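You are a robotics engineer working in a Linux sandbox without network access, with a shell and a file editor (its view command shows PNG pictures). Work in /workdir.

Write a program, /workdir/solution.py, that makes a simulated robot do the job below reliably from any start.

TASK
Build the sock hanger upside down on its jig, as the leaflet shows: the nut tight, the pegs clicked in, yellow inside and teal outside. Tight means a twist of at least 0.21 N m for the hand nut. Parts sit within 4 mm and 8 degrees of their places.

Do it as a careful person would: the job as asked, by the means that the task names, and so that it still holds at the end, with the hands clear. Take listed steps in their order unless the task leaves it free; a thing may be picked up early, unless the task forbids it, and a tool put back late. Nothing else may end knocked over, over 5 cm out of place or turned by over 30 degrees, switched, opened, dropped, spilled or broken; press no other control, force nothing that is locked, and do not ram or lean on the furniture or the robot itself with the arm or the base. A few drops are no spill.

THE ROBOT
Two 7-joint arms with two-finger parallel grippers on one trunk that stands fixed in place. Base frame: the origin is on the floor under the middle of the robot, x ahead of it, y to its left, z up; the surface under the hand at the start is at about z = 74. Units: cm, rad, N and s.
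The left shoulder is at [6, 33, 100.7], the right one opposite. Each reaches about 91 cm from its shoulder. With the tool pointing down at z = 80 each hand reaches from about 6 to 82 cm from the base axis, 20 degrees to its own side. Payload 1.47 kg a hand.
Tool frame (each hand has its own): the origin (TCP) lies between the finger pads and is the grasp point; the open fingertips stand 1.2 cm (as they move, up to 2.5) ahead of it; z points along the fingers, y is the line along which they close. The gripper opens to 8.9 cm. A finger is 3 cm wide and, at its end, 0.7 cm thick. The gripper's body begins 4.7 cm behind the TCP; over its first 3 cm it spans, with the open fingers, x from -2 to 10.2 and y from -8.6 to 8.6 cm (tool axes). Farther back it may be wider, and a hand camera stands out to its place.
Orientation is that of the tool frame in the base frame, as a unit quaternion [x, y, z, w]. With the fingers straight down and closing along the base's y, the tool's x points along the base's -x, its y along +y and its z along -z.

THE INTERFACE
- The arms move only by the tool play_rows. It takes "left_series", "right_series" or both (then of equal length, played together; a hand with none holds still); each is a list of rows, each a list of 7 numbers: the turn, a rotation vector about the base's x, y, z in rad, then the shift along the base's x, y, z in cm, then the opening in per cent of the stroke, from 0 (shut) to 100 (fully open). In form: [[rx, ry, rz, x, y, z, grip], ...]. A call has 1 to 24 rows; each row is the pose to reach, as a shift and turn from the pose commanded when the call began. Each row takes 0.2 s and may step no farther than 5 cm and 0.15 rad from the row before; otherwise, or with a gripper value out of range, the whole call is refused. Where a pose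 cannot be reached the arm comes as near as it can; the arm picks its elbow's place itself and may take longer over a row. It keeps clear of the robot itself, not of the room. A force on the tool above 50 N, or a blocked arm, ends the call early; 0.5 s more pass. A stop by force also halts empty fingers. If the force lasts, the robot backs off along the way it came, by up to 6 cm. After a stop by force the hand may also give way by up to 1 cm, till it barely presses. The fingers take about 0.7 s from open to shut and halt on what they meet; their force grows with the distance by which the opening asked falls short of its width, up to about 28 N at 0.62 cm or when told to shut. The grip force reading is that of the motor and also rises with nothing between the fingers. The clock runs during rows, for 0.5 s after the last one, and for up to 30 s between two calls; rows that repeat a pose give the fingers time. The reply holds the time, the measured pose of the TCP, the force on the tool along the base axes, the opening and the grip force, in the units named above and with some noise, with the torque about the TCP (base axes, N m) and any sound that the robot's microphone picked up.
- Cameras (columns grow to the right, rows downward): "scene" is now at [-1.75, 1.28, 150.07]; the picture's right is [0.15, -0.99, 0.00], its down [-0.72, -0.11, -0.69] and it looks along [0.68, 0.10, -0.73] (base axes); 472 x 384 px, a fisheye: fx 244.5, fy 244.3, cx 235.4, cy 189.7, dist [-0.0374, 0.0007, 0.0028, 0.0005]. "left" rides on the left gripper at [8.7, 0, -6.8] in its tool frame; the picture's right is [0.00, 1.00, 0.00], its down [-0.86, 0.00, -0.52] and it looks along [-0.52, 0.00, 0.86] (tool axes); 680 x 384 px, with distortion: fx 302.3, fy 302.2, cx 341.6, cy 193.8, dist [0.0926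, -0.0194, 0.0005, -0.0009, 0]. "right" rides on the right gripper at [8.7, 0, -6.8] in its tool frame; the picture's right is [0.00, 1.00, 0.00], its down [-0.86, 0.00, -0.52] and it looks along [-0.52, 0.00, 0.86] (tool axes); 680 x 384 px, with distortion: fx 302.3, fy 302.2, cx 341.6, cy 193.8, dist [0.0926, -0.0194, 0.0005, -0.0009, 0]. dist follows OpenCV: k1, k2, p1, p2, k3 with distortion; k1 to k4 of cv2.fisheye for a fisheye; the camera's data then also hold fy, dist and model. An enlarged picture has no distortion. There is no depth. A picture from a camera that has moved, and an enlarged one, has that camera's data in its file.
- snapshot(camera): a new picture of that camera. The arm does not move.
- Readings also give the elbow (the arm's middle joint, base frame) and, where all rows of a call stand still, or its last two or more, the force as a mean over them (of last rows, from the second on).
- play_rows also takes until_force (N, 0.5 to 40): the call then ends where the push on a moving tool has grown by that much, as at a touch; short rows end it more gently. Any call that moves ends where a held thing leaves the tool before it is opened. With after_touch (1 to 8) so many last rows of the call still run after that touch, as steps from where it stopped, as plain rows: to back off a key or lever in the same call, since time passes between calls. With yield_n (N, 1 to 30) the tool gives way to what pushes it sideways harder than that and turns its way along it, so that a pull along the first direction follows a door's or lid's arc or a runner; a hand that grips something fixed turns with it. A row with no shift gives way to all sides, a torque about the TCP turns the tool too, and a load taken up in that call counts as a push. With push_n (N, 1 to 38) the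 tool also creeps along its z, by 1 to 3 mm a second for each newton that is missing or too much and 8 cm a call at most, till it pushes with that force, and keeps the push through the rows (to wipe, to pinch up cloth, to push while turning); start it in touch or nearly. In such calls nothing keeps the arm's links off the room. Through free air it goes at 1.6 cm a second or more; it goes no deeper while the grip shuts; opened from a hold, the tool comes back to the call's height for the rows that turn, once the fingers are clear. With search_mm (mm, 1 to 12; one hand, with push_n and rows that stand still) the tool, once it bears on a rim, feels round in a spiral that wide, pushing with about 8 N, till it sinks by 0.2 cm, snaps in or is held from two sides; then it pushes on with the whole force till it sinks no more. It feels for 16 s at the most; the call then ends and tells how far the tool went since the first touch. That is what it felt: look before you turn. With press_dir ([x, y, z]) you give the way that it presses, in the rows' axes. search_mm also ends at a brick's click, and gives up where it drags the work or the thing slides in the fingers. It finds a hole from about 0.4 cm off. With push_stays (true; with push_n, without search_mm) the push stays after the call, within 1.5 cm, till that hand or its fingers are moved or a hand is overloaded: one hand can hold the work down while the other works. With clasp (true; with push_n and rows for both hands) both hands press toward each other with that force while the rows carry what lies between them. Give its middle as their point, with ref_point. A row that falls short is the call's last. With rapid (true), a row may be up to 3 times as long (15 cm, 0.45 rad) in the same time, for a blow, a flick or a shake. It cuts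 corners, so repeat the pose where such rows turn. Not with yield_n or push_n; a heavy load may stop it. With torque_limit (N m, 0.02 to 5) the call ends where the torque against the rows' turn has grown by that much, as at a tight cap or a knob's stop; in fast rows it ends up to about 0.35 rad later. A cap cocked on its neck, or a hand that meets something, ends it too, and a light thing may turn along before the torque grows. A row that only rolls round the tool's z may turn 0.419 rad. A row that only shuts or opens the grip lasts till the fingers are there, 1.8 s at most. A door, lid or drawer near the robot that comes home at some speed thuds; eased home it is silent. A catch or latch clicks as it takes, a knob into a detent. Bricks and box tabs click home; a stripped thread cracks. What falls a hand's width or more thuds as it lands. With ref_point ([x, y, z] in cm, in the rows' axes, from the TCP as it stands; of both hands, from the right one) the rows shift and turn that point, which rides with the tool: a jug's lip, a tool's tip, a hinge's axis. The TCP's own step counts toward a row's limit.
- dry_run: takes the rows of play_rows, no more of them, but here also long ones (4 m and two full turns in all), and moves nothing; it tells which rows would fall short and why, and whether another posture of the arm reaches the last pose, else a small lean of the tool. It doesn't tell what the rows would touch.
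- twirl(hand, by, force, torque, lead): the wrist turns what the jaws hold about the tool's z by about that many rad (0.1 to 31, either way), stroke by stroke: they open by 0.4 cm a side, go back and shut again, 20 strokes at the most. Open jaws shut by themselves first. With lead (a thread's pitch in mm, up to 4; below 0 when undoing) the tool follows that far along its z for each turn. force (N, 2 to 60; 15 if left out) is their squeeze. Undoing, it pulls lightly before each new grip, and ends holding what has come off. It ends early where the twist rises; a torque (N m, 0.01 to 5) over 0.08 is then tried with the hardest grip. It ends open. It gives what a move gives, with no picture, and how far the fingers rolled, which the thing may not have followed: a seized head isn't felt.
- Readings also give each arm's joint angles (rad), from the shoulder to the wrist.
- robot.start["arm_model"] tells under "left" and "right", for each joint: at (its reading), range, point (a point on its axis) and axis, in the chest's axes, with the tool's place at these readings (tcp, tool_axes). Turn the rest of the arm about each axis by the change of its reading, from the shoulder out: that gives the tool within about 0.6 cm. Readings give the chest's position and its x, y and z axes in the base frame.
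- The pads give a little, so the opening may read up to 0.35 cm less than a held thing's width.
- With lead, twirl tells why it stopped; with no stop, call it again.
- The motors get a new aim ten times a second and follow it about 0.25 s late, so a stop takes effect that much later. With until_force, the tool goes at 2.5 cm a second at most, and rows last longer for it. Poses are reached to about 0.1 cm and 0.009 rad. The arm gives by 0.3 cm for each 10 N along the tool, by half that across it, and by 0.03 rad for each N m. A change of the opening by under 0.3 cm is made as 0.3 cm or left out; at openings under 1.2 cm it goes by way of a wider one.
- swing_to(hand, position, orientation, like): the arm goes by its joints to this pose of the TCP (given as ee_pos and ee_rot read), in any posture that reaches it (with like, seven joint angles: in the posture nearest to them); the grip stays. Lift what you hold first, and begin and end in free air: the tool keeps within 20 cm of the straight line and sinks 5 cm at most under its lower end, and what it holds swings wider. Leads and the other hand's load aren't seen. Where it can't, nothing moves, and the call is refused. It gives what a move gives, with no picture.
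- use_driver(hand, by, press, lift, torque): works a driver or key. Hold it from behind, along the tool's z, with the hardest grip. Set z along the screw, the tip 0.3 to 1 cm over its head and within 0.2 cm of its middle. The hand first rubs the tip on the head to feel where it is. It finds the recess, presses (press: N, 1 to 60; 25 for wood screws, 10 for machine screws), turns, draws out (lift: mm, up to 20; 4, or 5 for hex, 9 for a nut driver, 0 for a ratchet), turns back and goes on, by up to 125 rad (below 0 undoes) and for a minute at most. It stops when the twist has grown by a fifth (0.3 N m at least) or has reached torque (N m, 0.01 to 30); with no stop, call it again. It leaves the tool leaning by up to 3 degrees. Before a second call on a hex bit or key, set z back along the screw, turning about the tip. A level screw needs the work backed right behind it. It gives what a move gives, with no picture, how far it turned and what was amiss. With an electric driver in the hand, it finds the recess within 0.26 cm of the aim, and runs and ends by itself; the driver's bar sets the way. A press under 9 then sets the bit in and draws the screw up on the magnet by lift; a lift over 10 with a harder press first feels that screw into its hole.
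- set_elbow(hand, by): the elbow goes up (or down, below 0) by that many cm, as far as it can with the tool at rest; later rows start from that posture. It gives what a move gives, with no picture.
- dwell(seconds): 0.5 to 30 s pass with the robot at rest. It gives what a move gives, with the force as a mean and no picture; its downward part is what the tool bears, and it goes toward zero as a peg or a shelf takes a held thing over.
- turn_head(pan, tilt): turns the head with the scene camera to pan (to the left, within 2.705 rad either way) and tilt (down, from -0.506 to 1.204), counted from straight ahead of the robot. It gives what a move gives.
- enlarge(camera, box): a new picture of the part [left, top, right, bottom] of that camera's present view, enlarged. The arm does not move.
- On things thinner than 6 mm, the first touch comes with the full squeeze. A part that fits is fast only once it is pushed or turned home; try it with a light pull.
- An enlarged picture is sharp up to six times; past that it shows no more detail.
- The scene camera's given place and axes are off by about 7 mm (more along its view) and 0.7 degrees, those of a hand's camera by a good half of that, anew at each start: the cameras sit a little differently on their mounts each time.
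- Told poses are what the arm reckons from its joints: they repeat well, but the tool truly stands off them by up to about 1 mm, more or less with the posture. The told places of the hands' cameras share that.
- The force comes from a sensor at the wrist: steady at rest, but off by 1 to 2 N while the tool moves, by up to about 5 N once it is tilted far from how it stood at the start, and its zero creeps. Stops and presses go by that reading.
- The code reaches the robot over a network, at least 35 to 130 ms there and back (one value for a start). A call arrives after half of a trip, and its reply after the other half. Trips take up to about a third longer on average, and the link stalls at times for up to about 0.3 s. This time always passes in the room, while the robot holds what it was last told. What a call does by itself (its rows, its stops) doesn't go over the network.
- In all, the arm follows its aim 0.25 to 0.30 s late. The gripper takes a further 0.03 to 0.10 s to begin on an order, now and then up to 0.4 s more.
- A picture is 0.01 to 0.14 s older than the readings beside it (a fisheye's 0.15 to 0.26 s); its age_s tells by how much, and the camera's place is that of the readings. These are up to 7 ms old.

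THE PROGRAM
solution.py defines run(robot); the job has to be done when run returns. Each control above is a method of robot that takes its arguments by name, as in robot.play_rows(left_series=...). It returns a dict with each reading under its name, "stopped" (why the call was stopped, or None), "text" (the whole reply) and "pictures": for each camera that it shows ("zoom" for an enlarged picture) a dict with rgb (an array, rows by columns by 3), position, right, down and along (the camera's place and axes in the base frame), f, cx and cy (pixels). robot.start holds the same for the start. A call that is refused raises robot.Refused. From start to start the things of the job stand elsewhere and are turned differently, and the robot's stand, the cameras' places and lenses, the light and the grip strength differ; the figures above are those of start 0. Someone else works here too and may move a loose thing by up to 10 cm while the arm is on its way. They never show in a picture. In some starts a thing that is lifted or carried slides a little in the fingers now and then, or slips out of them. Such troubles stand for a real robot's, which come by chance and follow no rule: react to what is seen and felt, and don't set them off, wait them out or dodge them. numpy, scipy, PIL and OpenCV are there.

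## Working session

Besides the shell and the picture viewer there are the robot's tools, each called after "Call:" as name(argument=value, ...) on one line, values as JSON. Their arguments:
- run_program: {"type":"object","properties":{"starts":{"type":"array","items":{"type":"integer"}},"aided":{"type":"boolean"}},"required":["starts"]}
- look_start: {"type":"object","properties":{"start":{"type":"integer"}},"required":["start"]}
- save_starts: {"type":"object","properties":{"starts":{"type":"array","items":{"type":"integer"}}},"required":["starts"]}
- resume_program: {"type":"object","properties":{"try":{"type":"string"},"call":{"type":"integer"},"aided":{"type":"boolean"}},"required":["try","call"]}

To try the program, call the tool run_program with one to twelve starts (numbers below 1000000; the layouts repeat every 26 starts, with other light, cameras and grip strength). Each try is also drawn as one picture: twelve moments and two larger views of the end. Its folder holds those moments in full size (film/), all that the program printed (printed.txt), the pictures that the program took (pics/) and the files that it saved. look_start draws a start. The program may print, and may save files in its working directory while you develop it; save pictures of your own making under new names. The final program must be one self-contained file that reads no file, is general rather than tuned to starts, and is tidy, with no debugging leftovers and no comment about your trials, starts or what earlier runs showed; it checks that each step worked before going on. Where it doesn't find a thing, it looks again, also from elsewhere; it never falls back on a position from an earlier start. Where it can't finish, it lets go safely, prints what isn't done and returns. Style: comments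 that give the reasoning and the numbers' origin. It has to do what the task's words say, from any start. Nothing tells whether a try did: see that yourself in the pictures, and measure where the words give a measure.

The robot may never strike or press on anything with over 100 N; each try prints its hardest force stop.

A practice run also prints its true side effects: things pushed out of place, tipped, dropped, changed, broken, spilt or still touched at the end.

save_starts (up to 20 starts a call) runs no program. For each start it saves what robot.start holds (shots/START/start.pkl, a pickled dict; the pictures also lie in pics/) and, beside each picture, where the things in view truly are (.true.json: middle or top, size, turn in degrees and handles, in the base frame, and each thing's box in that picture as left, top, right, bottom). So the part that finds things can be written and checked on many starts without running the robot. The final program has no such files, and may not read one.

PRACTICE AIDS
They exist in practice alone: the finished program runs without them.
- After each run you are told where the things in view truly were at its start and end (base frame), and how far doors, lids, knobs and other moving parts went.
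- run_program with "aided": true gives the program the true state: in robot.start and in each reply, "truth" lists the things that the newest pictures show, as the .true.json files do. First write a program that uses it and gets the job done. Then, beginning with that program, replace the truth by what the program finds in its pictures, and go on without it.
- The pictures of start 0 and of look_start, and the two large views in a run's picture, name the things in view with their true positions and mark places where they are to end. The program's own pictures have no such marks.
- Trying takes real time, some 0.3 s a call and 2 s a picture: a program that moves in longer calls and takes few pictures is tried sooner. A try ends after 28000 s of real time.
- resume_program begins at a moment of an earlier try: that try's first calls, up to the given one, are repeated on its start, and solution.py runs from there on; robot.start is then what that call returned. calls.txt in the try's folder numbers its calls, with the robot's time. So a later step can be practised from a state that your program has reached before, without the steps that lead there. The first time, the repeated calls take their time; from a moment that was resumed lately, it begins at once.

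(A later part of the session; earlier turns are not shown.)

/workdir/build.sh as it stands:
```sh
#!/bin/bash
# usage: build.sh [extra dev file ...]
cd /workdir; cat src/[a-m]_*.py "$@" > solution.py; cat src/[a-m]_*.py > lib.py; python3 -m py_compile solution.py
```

```bash
cd /workdir && ./build.sh my/x2.py rec.py
```

```text
(no output)
```

Call:
run_program(starts=[5,6], aided=true)

```text
start 5: the program ran to its end; ended at 170 s after 81 calls; force stops 0; side effects: none; picture: runs/029_start5/film.png
truly, at the start (base frame, cm): hanger arm middle [43.6, 34.6, 74.7], turned -100.0 degrees; hanger arm middle [89.0, 24.5, 74.7], turned 84.0 degrees; hanger arm middle [82.4, -2.6, 74.7], turned 79.0 degrees; hanger arm middle [55.0, 37.6, 74.7], turned 153.0 degrees; hanger arm middle [54.2, 28.7, 74.7], turned -174.0 degrees; hanger arm middle [65.8, 31.8, 74.7], turned 88.0 degrees; locking disc middle [76.7, -21.7, 74.8], turned -45.0 degrees; hand nut middle [69.0, -33.4, 74.7], turned 141.0 degrees; yellow swivel peg middle [48.3, -26.2, 78.3], turned -113.0 degrees; yellow swivel peg middle [46.5, -30.3, 78.3], turned -113.0 degrees; yellow swivel peg middle [44.7, -34.4, 78.3], turned -113.0 degrees; yellow swivel peg middle [52.1, -27.9, 78.3], turned -113.0 degrees; yellow swivel peg middle [50.3, -32.0, 78.3], turned -113.0 degrees; yellow swivel peg middle [48.5, -36.1, 78.3], turned -113.0 degrees; teal swivel peg middle [56.0, -29.5, 78.3], turned -113.0 degrees; teal swivel peg middle [54.2, -33.7, 78.3], turned -113.0 degrees
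truly, at the end (base frame, cm): hanger arm middle [45.8, 30.5, 74.7], turned -101.0 degrees; hanger arm middle [89.0, 24.5, 74.7], turned 84.0 degrees; hanger arm middle [55.0, 37.6, 74.7], turned 153.0 degrees; hanger arm middle [54.2, 28.7, 74.7], turned -174.0 degrees; hanger arm middle [65.8, 31.8, 74.7], turned 88.0 degrees; locking disc middle [76.7, -21.7, 74.8], turned -45.0 degrees; yellow swivel peg middle [46.5, -30.3, 78.3], turned -114.0 degrees; yellow swivel peg middle [44.7, -34.4, 78.3], turned -114.0 degrees; yellow swivel peg middle [52.1, -27.9, 78.3], turned -113.0 degrees; yellow swivel peg middle [50.3, -32.0, 78.3], turned -114.0 degrees; yellow swivel peg middle [48.6, -36.1, 78.3], turned -114.0 degrees; teal swivel peg middle [52.4, -37.8, 78.3], turned -114.0 degrees
! drag arm lean 0 across 0 F 2 way [-0.2 -1. ] moved [-0.6 -3.5  0. ] -100.0 0 [-0.1  0.9  2.6] dz 0.02 
! drag arm lean 0 across 1 F 2 way [0.2 1. ] moved [0.7 3.9 0. ] -100.0 0 [ 0.2 -0.7  2.6] dz -0.02 
! drag arm lean 0 across 0 F 2 way [ 1.  -0.2] moved [ 2.7 -0.4  0. ] -101.0 0 [-0.6 -0.3  3. ] dz 0.00 
! drag arm lean 0.5 across 0 F 2 way [-1.   0.2] moved [0.1 0.  0. ] -101.0 0 [-0.4 -0.2 -0.4] dz -0.74 
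! drag arm lean 0.5 across 1 F 3 way [-0.2 -1. ] moved [-0.7 -4.1  0. ] -101.0 0 [-0.1  0.7  2.7] dz -0.03 
! peg [ 73.19307303 -32.91451415] [ 76.5 -34.7  74.6] -113.0 90
! drag yellow lean 0 across 0 F 2 way [1. 0.] moved [0.9 0.  0. ] -113.0 90 [ 0.5 -0.4  2.3] dz -0.01 
! drag yellow lean 0 across 1 F 2 way [-1. -0.] moved [-3.8  0.1  0. ] -113.0 90 [ 1.  -0.3  2.9] dz -0.02 
! drag yellow lean 0.5 across 0 F 2 way [0. 1.] moved [0. 0. 0.] -113.0 90 [ 0.2 -0.4  0.4] dz -0.43 
! drag yellow lean 0.5 across 1 F 3 way [-0. -1.] moved [ 0. -4.  0.] -113.0 90 [0.  0.2 2.6] dz 0.00 
The sock hanger is built.

start 6: the program ran to its end; ended at 178 s after 84 calls; force stops 0; side effects: none; picture: runs/029_start6/film.png
truly, at the start (base frame, cm): hanger arm middle [52.0, 13.6, 74.7], turned 177.0 degrees; hanger arm middle [47.6, 36.5, 74.7], turned -11.0 degrees; hanger arm middle [46.2, 23.7, 74.7], turned 70.0 degrees; hanger arm middle [36.9, 11.4, 74.7], turned -51.0 degrees; hanger arm middle [57.7, 22.8, 74.7], turned 107.0 degrees; hanger arm middle [66.1, 6.7, 74.7], turned 86.0 degrees; locking disc middle [64.0, -34.0, 74.8], turned 144.0 degrees; hand nut middle [66.0, -44.5, 74.7], turned -151.0 degrees; yellow swivel peg middle [33.8, -31.8, 78.3], turned -92.0 degrees; yellow swivel peg middle [33.7, -36.3, 78.3], turned -92.0 degrees; yellow swivel peg middle [33.5, -40.8, 78.3], turned -92.0 degrees; yellow swivel peg middle [38.0, -32.0, 78.3], turned -92.0 degrees; yellow swivel peg middle [37.9, -36.5, 78.3], turned -92.0 degrees; yellow swivel peg middle [37.7, -41.0, 78.3], turned -92.0 degrees; teal swivel peg middle [42.2, -32.1, 78.3], turned -92.0 degrees; teal swivel peg middle [42.1, -36.6, 78.3], turned -92.0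 degrees
truly, at the end (base frame, cm): hanger arm middle [52.0, 13.6, 74.7], turned 177.0 degrees; hanger arm middle [52.6, 38.4, 74.7], turned -11.0 degrees; hanger arm middle [46.2, 23.7, 74.7], turned 70.0 degrees; hanger arm middle [36.9, 11.4, 74.7], turned -51.0 degrees; hanger arm middle [57.7, 22.8, 74.7], turned 107.0 degrees; hanger arm middle [66.1, 6.7, 74.7], turned 86.0 degrees; locking disc middle [63.8, -33.7, 74.8], turned 146.0 degrees; yellow swivel peg middle [33.8, -31.8, 78.3], turned -92.0 degrees; yellow swivel peg middle [33.7, -36.3, 78.3], turned -92.0 degrees; yellow swivel peg middle [33.5, -40.8, 78.3], turned -92.0 degrees; yellow swivel peg middle [68.1, -45.3, 74.6], turned -80.0 degrees; yellow swivel peg middle [37.9, -36.4, 78.3], turned -92.0 degrees; yellow swivel peg middle [37.7, -40.9, 78.3], turned -92.0 degrees; teal swivel peg middle [42.2, -32.1, 78.3], turned -92.0 degrees; teal swivel peg middle [42.1, -36.6, 78.3], turned -92.0 degrees; teal swivel peg middle [41.9, -41.1, 78.3], turned -92.0 degrees
! drag arm lean 0 across 0 F 2 way [ 1.  -0.2] moved [ 3.7 -0.7  0. ] -11.0 0 [-0.6  0.1  2.7] dz -0.02 
! drag arm lean 0 across 1 F 2 way [-1.   0.2] moved [-3.5  0.7  0. ] -11.0 0 [0.7 0.1 1.8] dz -0.02 
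! drag arm lean 0 across 0 F 2 way [0.2 1. ] moved [0.9 2.6 0. ] -11.0 0 [ 0.3 -0.8  2.5] dz -0.04 
! drag arm lean 0.5 across 0 F 2 way [-0.2 -1. ] moved [0.1 0.  0. ] -11.0 0 [ 0.1 -0.1  1.1] dz -0.19 
! drag arm lean 0.5 across 1 F 3 way [ 1.  -0.2] moved [ 3.8 -0.7  0. ] -11.0 0 [0.1 1.2 1.8] dz -0.04 
! peg [ 62.91959749 -37.98767794] [ 68.2 -41.4  74.6] -80.0 90
! drag yellow lean 0 across 0 F 2 way [1. 0.] moved [ 4.  -0.1  0. ] -80.0 90 [ 0.2 -0.1  0.9] dz -0.01 
! drag yellow lean 0 across 1 F 2 way [-1. -0.] moved [-4.   0.1  0. ] -80.0 90 [0.9 0.7 2.3] dz -0.01 
! drag yellow lean 0.5 across 0 F 2 way [0. 1.] moved [-0.1  0.   0. ] -80.0 90 [0.7 0.  0.2] dz -0.67 
! drag yellow lean 0.5 across 1 F 3 way [-0. -1.] moved [ 0.  -3.9  0. ] -80.0 90 [0.1 1.1 4.1] dz -0.02 
The sock hanger is built.
```

```bash
cd /workdir; ls; wc -l src/*.py; cat build.sh; cat src/a_head.py src/b_view.py
```

```text
__pycache__
base.py
build.sh
c2.py
c3.py
c4.py
c5.py
cal1.py
dev.py
ed.py
evb.py
ex1.py
ex2.py
ex3.py
ex4.py
ex5.py
ex6.py
ex7.py
exlib.py
feas.py
fg.py
geo.py
lay.py
lay2.py
lib.py
mock.py
mont.py
my
p.sh
pics
rec.py
res.sh
runs
shots
solution.py
src
start0
sum.py
sw.py
t.py
t2.py
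t3.py
tools_show.py
top.py
tr.py
why.py
   137 src/a_head.py
   197 src/b_view.py
   293 src/c_hand.py
   117 src/d_parts.py
    71 src/e_jig.py
   193 src/f_spot.py
   214 src/g_bench.py
   226 src/h_plan.py
   535 src/i_job.py
  1983 total
#!/bin/bash
# usage: build.sh [extra dev file ...]
cd /workdir; cat src/[a-m]_*.py "$@" > solution.py; cat src/[a-m]_*.py > lib.py; python3 -m py_compile solution.py
"""Builds the sock hanger upside down on its jig: six arms, the locking disc, the hand nut, the yellow and the teal pegs.

Lengths are cm, angles rad, forces N; poses are 4x4 matrices in the base frame unless a name says otherwise.
The hanger's arms are called bars here, to tell them from the robot's arms.
"""
import contextlib
import copy
import functools
import itertools
from collections import namedtuple

import cv2
import numpy as np
from scipy.ndimage import gaussian_filter1d, map_coordinates
from scipy.spatial.transform import Rotation

# ---------------------------------------------------------------- sizes of the kit, measured in its pictures and by touch
TABLE = 74.0
JIG_TOP, JIG_RADIUS, JIG_THICK = 81.68, 15.5, 1.35
JIG_LEG = (11.2, 9.95, 1.55)                         # half its length, how far it stands to the side, half its thickness
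HUB_RADIUS = 4.68                                    # of the jig's opening; the hub lies flush in it and can spin
PIN_CIRCLE, PIN_HEIGHT = 2.7, 1.25
RIB_END, RIB_HEIGHT = 4.6, 1.0
STUD_HEIGHT = 4.65
# A bar's frame: origin on its upper face over the pin's hole, x toward the sockets.
BAR_FROM, BAR_TO, BAR_WIDTH, BAR_HEIGHT = -0.65, 13.05, 1.2, 1.4
SOCKET = {'yellow': 5.8, 'teal': 11.8}
PIN_HOLE_RADIUS, SOCKET_RADIUS, RING_RADIUS = 0.385, 0.3, 0.52
# The disc's and the nut's frames: origin in the middle of the upper face.
DISC_RADIUS, DISC_PLATE, DISC_HEIGHT, BOSS_RADIUS, DISC_BORE = 4.4, 0.4, 1.6, 1.5, 0.55
NUT_RADIUS, NUT_WIDTH, NUT_HEIGHT, NUT_BORE = 1.57, 3.3, 1.4, 0.52       # the radius is the mean, the width is over its lobes
# A peg's frame: origin at the stem's tip, z up the peg, x across its two levers.
PEG_HEIGHT, PEG_THICK, PEG_PLUG = 7.3, 1.2, 0.8
PEG_IN_RACK = TABLE + 0.7
RACK_PITCH, RACK_SIZE = (4.5, 4.2), (12.8, 15.8, 1.5)
# The leaflet's frame: origin in the middle of its front foot, x toward its back.
LEAFLET_WIDTH, LEAFLET_HEIGHT, LEAFLET_SETBACK, LEAFLET_DEPTH = 42.0, 26.6, 14.1, 19.0

# ---------------------------------------------------------------- the robot, from its description and its arm model
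STROKE = 8.9
UPPER_ARM, FOREARM, WRIST_OFFSET, WRIST_TO_TCP = 29.77, 35.12, 7.6, 24.68
FINGERS_DOWN = np.diag([-1.0, 1.0, -1.0, 1.0])
CAMERA_MOUNT = np.array([[0, -0.8559, -0.5171, 8.7], [1, 0, 0, 0], [0, -0.5171, 0.8559, -6.84], [0, 0, 0, 1]])
UP = np.array([0.0, 0.0, 1.0])


class Trouble(Exception):
    """A step did not work out; the caller tidies up, looks again and tries anew."""


class DeadEnd(Trouble):
    """A trouble that another try would not mend."""


# ---------------------------------------------------------------- poses
def shift(x=0.0, y=0.0, z=0.0):
    pose = np.eye(4)
    pose[:3, 3] = x, y, z
    return pose


def turn(x=0.0, y=0.0, z=0.0):
    pose = np.eye(4)
    pose[:3, :3] = Rotation.from_rotvec([x, y, z]).as_matrix()
    return pose


def nudge(six):
    """A small change of pose: a shift, then a turn."""
    return shift(*six[:3]) @ turn(*six[3:6])


def shifts(offsets):
    poses = np.tile(np.eye(4), (len(offsets), 1, 1))
    poses[:, :3, 3] = offsets
    return poses


def turns(vectors):
    poses = np.tile(np.eye(4), (len(vectors), 1, 1))
    poses[:, :3, :3] = Rotation.from_rotvec(vectors).as_matrix()
    return poses


def inverse(pose):
    return np.linalg.inv(pose)


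def carry(pose, points):
    """Points given in a pose's frame, in the frame that the pose is given in; takes stacks of poses too."""
    return np.asarray(points, float) @ np.swapaxes(pose[..., :3, :3], -1, -2) + pose[..., None, :3, 3]


def unit(vectors):
    return vectors / np.maximum(np.linalg.norm(vectors, axis=-1, keepdims=True), 1e-9)


def heading(pose):
    return np.arctan2(pose[1, 0], pose[0, 0])


def nearest_turn(angle, to, period=2 * np.pi):
    return to + (angle - to + period / 2) % period - period / 2


def turn_between(start, end):
    return Rotation.from_matrix(end[:3, :3] @ start[:3, :3].T).as_rotvec()


def distance(a, b):
    return float(np.linalg.norm(a[:3, 3] - b[:3, 3]))


def near(a, b, shift_within, turn_within):
    return distance(a, b) < shift_within and np.linalg.norm(turn_between(a, b)) < turn_within


def spokes(count):
    angles = np.arange(count) * 2 * np.pi / count
    return np.stack([np.cos(angles), np.sin(angles), np.zeros(count)], 1)


def grid(*axes):
    return np.array(list(itertools.product(*axes)), float)


def sheet(middle, half, cell):
    """A level square of points round middle: x grows with the row, y with the column."""
    steps = cell * np.arange(-round(half / cell), round(half / cell) + 1)
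    return np.asarray(middle, float) + np.stack(np.meshgrid(steps, steps, [0.0], indexing='ij'), -1)[:, :, 0]


def line(start, end, spacing=1.0):
    start, end = np.asarray(start, float), np.asarray(end, float)
    return np.linspace(start, end, int(np.ceil(np.linalg.norm(end - start) / spacing)) + 1)


# ---------------------------------------------------------------- pictures
class View:
    """A picture and the camera that took it; a hand's picture also keeps the tool's pose."""

    def __init__(self, picture, tool=None, mount=None, opening=STROKE):
        self.rgb = np.asarray(picture['rgb'], np.float32)
        self.logs = np.moveaxis(np.log(self.rgb + 10), -1, 0).copy()
        self.channels = {}
        self.focal = np.array([picture['f'], picture.get('fy', picture['f'])], float)
        self.centre = np.array([picture['cx'], picture['cy']], float)
        self.fisheye = picture.get('model') == 'fisheye'
        self.dist = np.array(picture.get('dist', np.zeros(5)), float)
        self.pose = np.eye(4)
        self.pose[:3, :3] = Rotation.from_matrix(np.column_stack([picture[k] for k in ('right', 'down', 'along')])).as_matrix()
        self.pose[:3, 3] = picture['position']
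        self.tool, self.hidden = None, np.zeros(self.rgb.shape[:2], np.float32)
        if tool is not None:
            # The camera's axes are told to more digits than the tool's, and they ride with it.
            self.tool = self.pose @ inverse(CAMERA_MOUNT)
            self.tool[:3, 3] = tool[:3, 3]
            self.pose = self.tool @ mount
            self.hidden = self.cover([carry(self.tool, piece) for piece in finger_pieces(opening)])

    @property
    def eye(self):
        return self.pose[:3, 3]

    def project(self, points, camera=None):
        """Pixels of points; far outside the picture for what lies behind or beside the lens."""
        camera = self.pose if camera is None else camera
        local = (np.asarray(points, float) - camera[:3, 3]) @ camera[:3, :3]
        flat = local[..., :2] / np.maximum(local[..., 2:], 1e-3)
        square = np.maximum((flat ** 2).sum(-1, keepdims=True), 1e-12)
        if self.fisheye:
            angle = np.arctan(np.sqrt(square))
            bent = flat * angle * np.polyval([*self.dist[::-1], 1.0], angle ** 2) / np.sqrt(square)
        else:
            k1, k2, p1, p2, k3 = self.dist
            square = np.minimum(square, 3.0)         # the lens polynomial folds back beyond the picture's corners
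            x, y = flat[..., :1], flat[..., 1:]
            bent = flat * (1 + k1 * square + k2 * square ** 2 + k3 * square ** 3) + np.concatenate(
                [2 * p1 * x * y + p2 * (square + 2 * x * x), p1 * (square + 2 * y * y) + 2 * p2 * x * y], -1)
        return np.where(local[..., 2:] > 0.1, bent * self.focal + self.centre, -1e4)

    def inside(self, pixels, border=1.0):
        height, width = self.rgb.shape[:2]
        return ((pixels >= border) & (pixels <= [width - 1 - border, height - 1 - border])).all(-1)

    def shows(self, points):
        """Which points are in the picture and not hidden."""
        pixels = self.project(points)
        return self.inside(pixels, 2) & (self.sample(self.hidden, pixels) == 0)

    def cover(self, pieces):
        """A mask of the picture: 1 where these convex pieces lie, each given by its corners."""
        mask = np.zeros(self.rgb.shape[:2], np.float32)
        for piece in pieces:
            # Lines between all corners are drawn in short steps, since the lens bends them and some pass behind it.
            pairs = piece[np.array(list(itertools.combinations(range(len(piece)), 2)))] if len(piece) <= 8 else piece[:, None]
            points = np.linspace(pairs[:, 0], pairs[:, -1], 25 if len(piece) <= 8 else 1).reshape(-1, 3)
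            pixels = self.project(points[(points - self.eye) @ self.pose[:3, 2] > 1.0])
            if len(pixels) > 2:
                cv2.fillConvexPoly(mask, cv2.convexHull(np.clip(pixels, -2e4, 2e4).round().astype(np.int32)), 1.0)
        return mask

    def behind(self, pieces, border=2):
        """The same picture, with what lies behind these pieces counted as hidden, as what is behind the fingers is."""
        view = copy.copy(self)
        view.hidden = np.maximum(self.hidden, cv2.dilate(self.cover(pieces), np.ones((2 * border + 1,) * 2)))
        return view

    def tint(self, name):
        """From 0 to 1, how much each pixel has this colour; by ratios to green, which shade leaves alone.

        Glare draws every colour toward grey, so the borders lie close to those of the wood and the table.
        """
        red, green, blue = self.logs
        warm, cool = red - green, blue - green
        margins = {'blue': lambda: np.minimum(cool - 0.2, cool - warm - 0.45) / 0.15,
                   'red': lambda: (warm + 0.75 * cool - 0.3) / 0.2,
                   'yellow': lambda: (-cool - 1.3 * abs(warm - 0.05) - 0.6) / 0.2,
                   'teal': lambda: np.minimum(-warm - 0.42, 0.18 - cool) / 0.2,
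                   'wood': lambda: np.minimum(np.minimum(warm - 0.04, 0.7 - warm) / 0.06, np.minimum(-cool - 0.2, cool + 1.1) / 0.1),
                   'table': lambda: np.minimum(np.minimum(-warm - 0.04, warm + 0.5) / 0.08, (0.15 - cool) / 0.1)}
        if name not in self.channels:
            self.channels[name] = np.clip(0.5 + margins[name](), 0, 1)
        return self.channels[name]

    def mixed(self, mix):
        if mix not in self.channels:
            self.channels[mix] = self.rgb @ np.float32(mix)
        return self.channels[mix]

    @staticmethod
    def sample(channel, pixels):
        return map_coordinates(channel, [pixels[..., 1], pixels[..., 0]], order=1, mode='constant')

    def read(self, channel, points):
        return self.sample(channel, self.project(points))

    def plan(self, channel, points):
        """A channel laid out on a level grid of points, and where the picture shows them."""
        pixels = self.project(points).astype(np.float32)
        shown = self.inside(pixels) & (cv2.remap(self.hidden, pixels, None, cv2.INTER_LINEAR) == 0)
        return cv2.remap(channel, pixels, None, cv2.INTER_LINEAR), shown


class Edge:
    """Sample points on an edge of a part; going outward over it, the given mix of red, green and blue rises."""

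    def __init__(self, points, along, outward, mix):
        self.points = np.asarray(points, float)
        self.along = np.broadcast_to(along, self.points.shape)
        self.outward = np.broadcast_to(outward, self.points.shape)
        self.mix = tuple(mix)

    @classmethod
    def circle(cls, centre, radius, mix, count=48):
        rays = spokes(count)
        return cls(np.asarray(centre) + radius * rays, np.cross(UP, rays), rays, mix)

    @classmethod
    def straight(cls, start, end, outward, mix, spacing=0.2):
        return cls(line(start, end, spacing), unit(np.subtract(end, start, dtype=float)), outward, mix)

    def only(self, keep):
        return Edge(self.points[keep], self.along[keep], self.outward[keep], self.mix)

    def moved(self, pose):
        return Edge(carry(pose, self.points), self.along @ pose[:3, :3].T, self.outward @ pose[:3, :3].T, self.mix)

    def find(self, view, pose, span, least=12.0):
        """Searches across the edge, span cm either way, for a step of at least so many grey levels.

        Gives the model points that have one, the pixels where it is, the normals there, and cm per pixel.
        """
        points = carry(pose, self.points)
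        pixels = view.project(points)
        along = unit(view.project(carry(pose, self.points + 0.02 * self.along)) - pixels)
        normals = along[:, ::-1] * [1, -1]
        outward = view.project(carry(pose, self.points + 0.02 * self.outward)) - pixels
        normals = normals * np.sign((outward * normals).sum(1))[:, None]
        scale = np.linalg.norm(points - view.eye, axis=1) / view.focal[0]
        reach = max(3.0, span / np.median(scale)) if len(scale) else 3.0
        steps = np.arange(-reach - 2, reach + 2.01, 0.5)
        track = pixels[:, None] + normals[:, None] * steps[:, None]
        profile = view.sample(view.mixed(self.mix), np.clip(track, 0, np.array(view.rgb.shape[1::-1]) - 1))
        slope = 8 * gaussian_filter1d(profile, 2.0, axis=1, order=1)          # about the height of a sharp step
        best = slope.argmax(1)
        rows, peak = np.arange(len(best)), np.clip(best, 1, len(steps) - 2)
        before, top, after = slope[rows, peak - 1], slope[rows, peak], slope[rows, peak + 1]
        offset = steps[peak] + 0.25 * (before - after) / np.minimum(before - 2 * top + after, -1e-6)
        found = pixels + normals * offset[:, None]
        good = view.shows(points) & view.inside(found, 2) & (top > least) & (abs(offset) < reach + 1)
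        return self.points[good], found[good], normals[good], scale[good]


def solve(misses, values, spread, noise):
    """Robust Gauss-Newton. spread is each unknown's prior about zero; misses much larger than noise count for little."""
    values, count = np.array(values, float), len(spread)
    for _ in range(6):
        miss = misses(values)
        slopes = np.column_stack([(misses(values + 1e-4 * np.eye(count)[k]) - miss) / 1e-4 for k in range(count)])
        weights = 1 / (noise ** 2 + miss ** 2) / 6    # neighbouring samples share their errors, so six count as one
        prior = np.diag(1 / np.square(spread))
        values -= np.linalg.solve(slopes.T @ (slopes * weights[:, None]) + prior, slopes.T @ (weights * miss) + prior @ values)
    return values


def fit(views, edges, pose, spread, spans, frame=None):
    """Moves a thing's pose till its edges lie on those in the pictures; edges(view, pose) lists what a view can show.

    spread is the shift and turn to be expected in the given frame, by default along the base's axes at the pose.
    Gives the pose, and for each kind of edge that is in view the share of its samples that lie on a step.
    """
    frame = shift(*pose[:3, 3]) if frame is None else frame
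    local, six = inverse(frame) @ pose, np.zeros(6)
    for span in spans:
        seen, place = [], frame @ nudge(six) @ local
        for view in views:
            for index, edge in enumerate(edges(view, place)):
                seen.append((view, index, view.shows(carry(place, edge.points)).sum(), *edge.find(view, place, span)))
        if sum(len(item[3]) for item in seen) < 10:
            return pose, np.zeros(1)

        def misses(values):
            moved = frame @ nudge(values) @ local
            return [((view.project(carry(moved, points)) - found) * normals).sum(1) * scale
                    for view, _, _, points, found, normals, scale in seen]

        six = solve(lambda values: np.concatenate(misses(values)), six, np.maximum(spread, 1e-5), span / 4)
    kinds = [item[1] for item in seen]
    wanted = np.bincount(kinds, [item[2] for item in seen])
    met = np.bincount(kinds, [(abs(miss) < max(span, 0.12)).sum() for miss in misses(six)])
    return frame @ nudge(six) @ local, (met / np.maximum(wanted, 1))[wanted >= min(8, wanted.max())]
```

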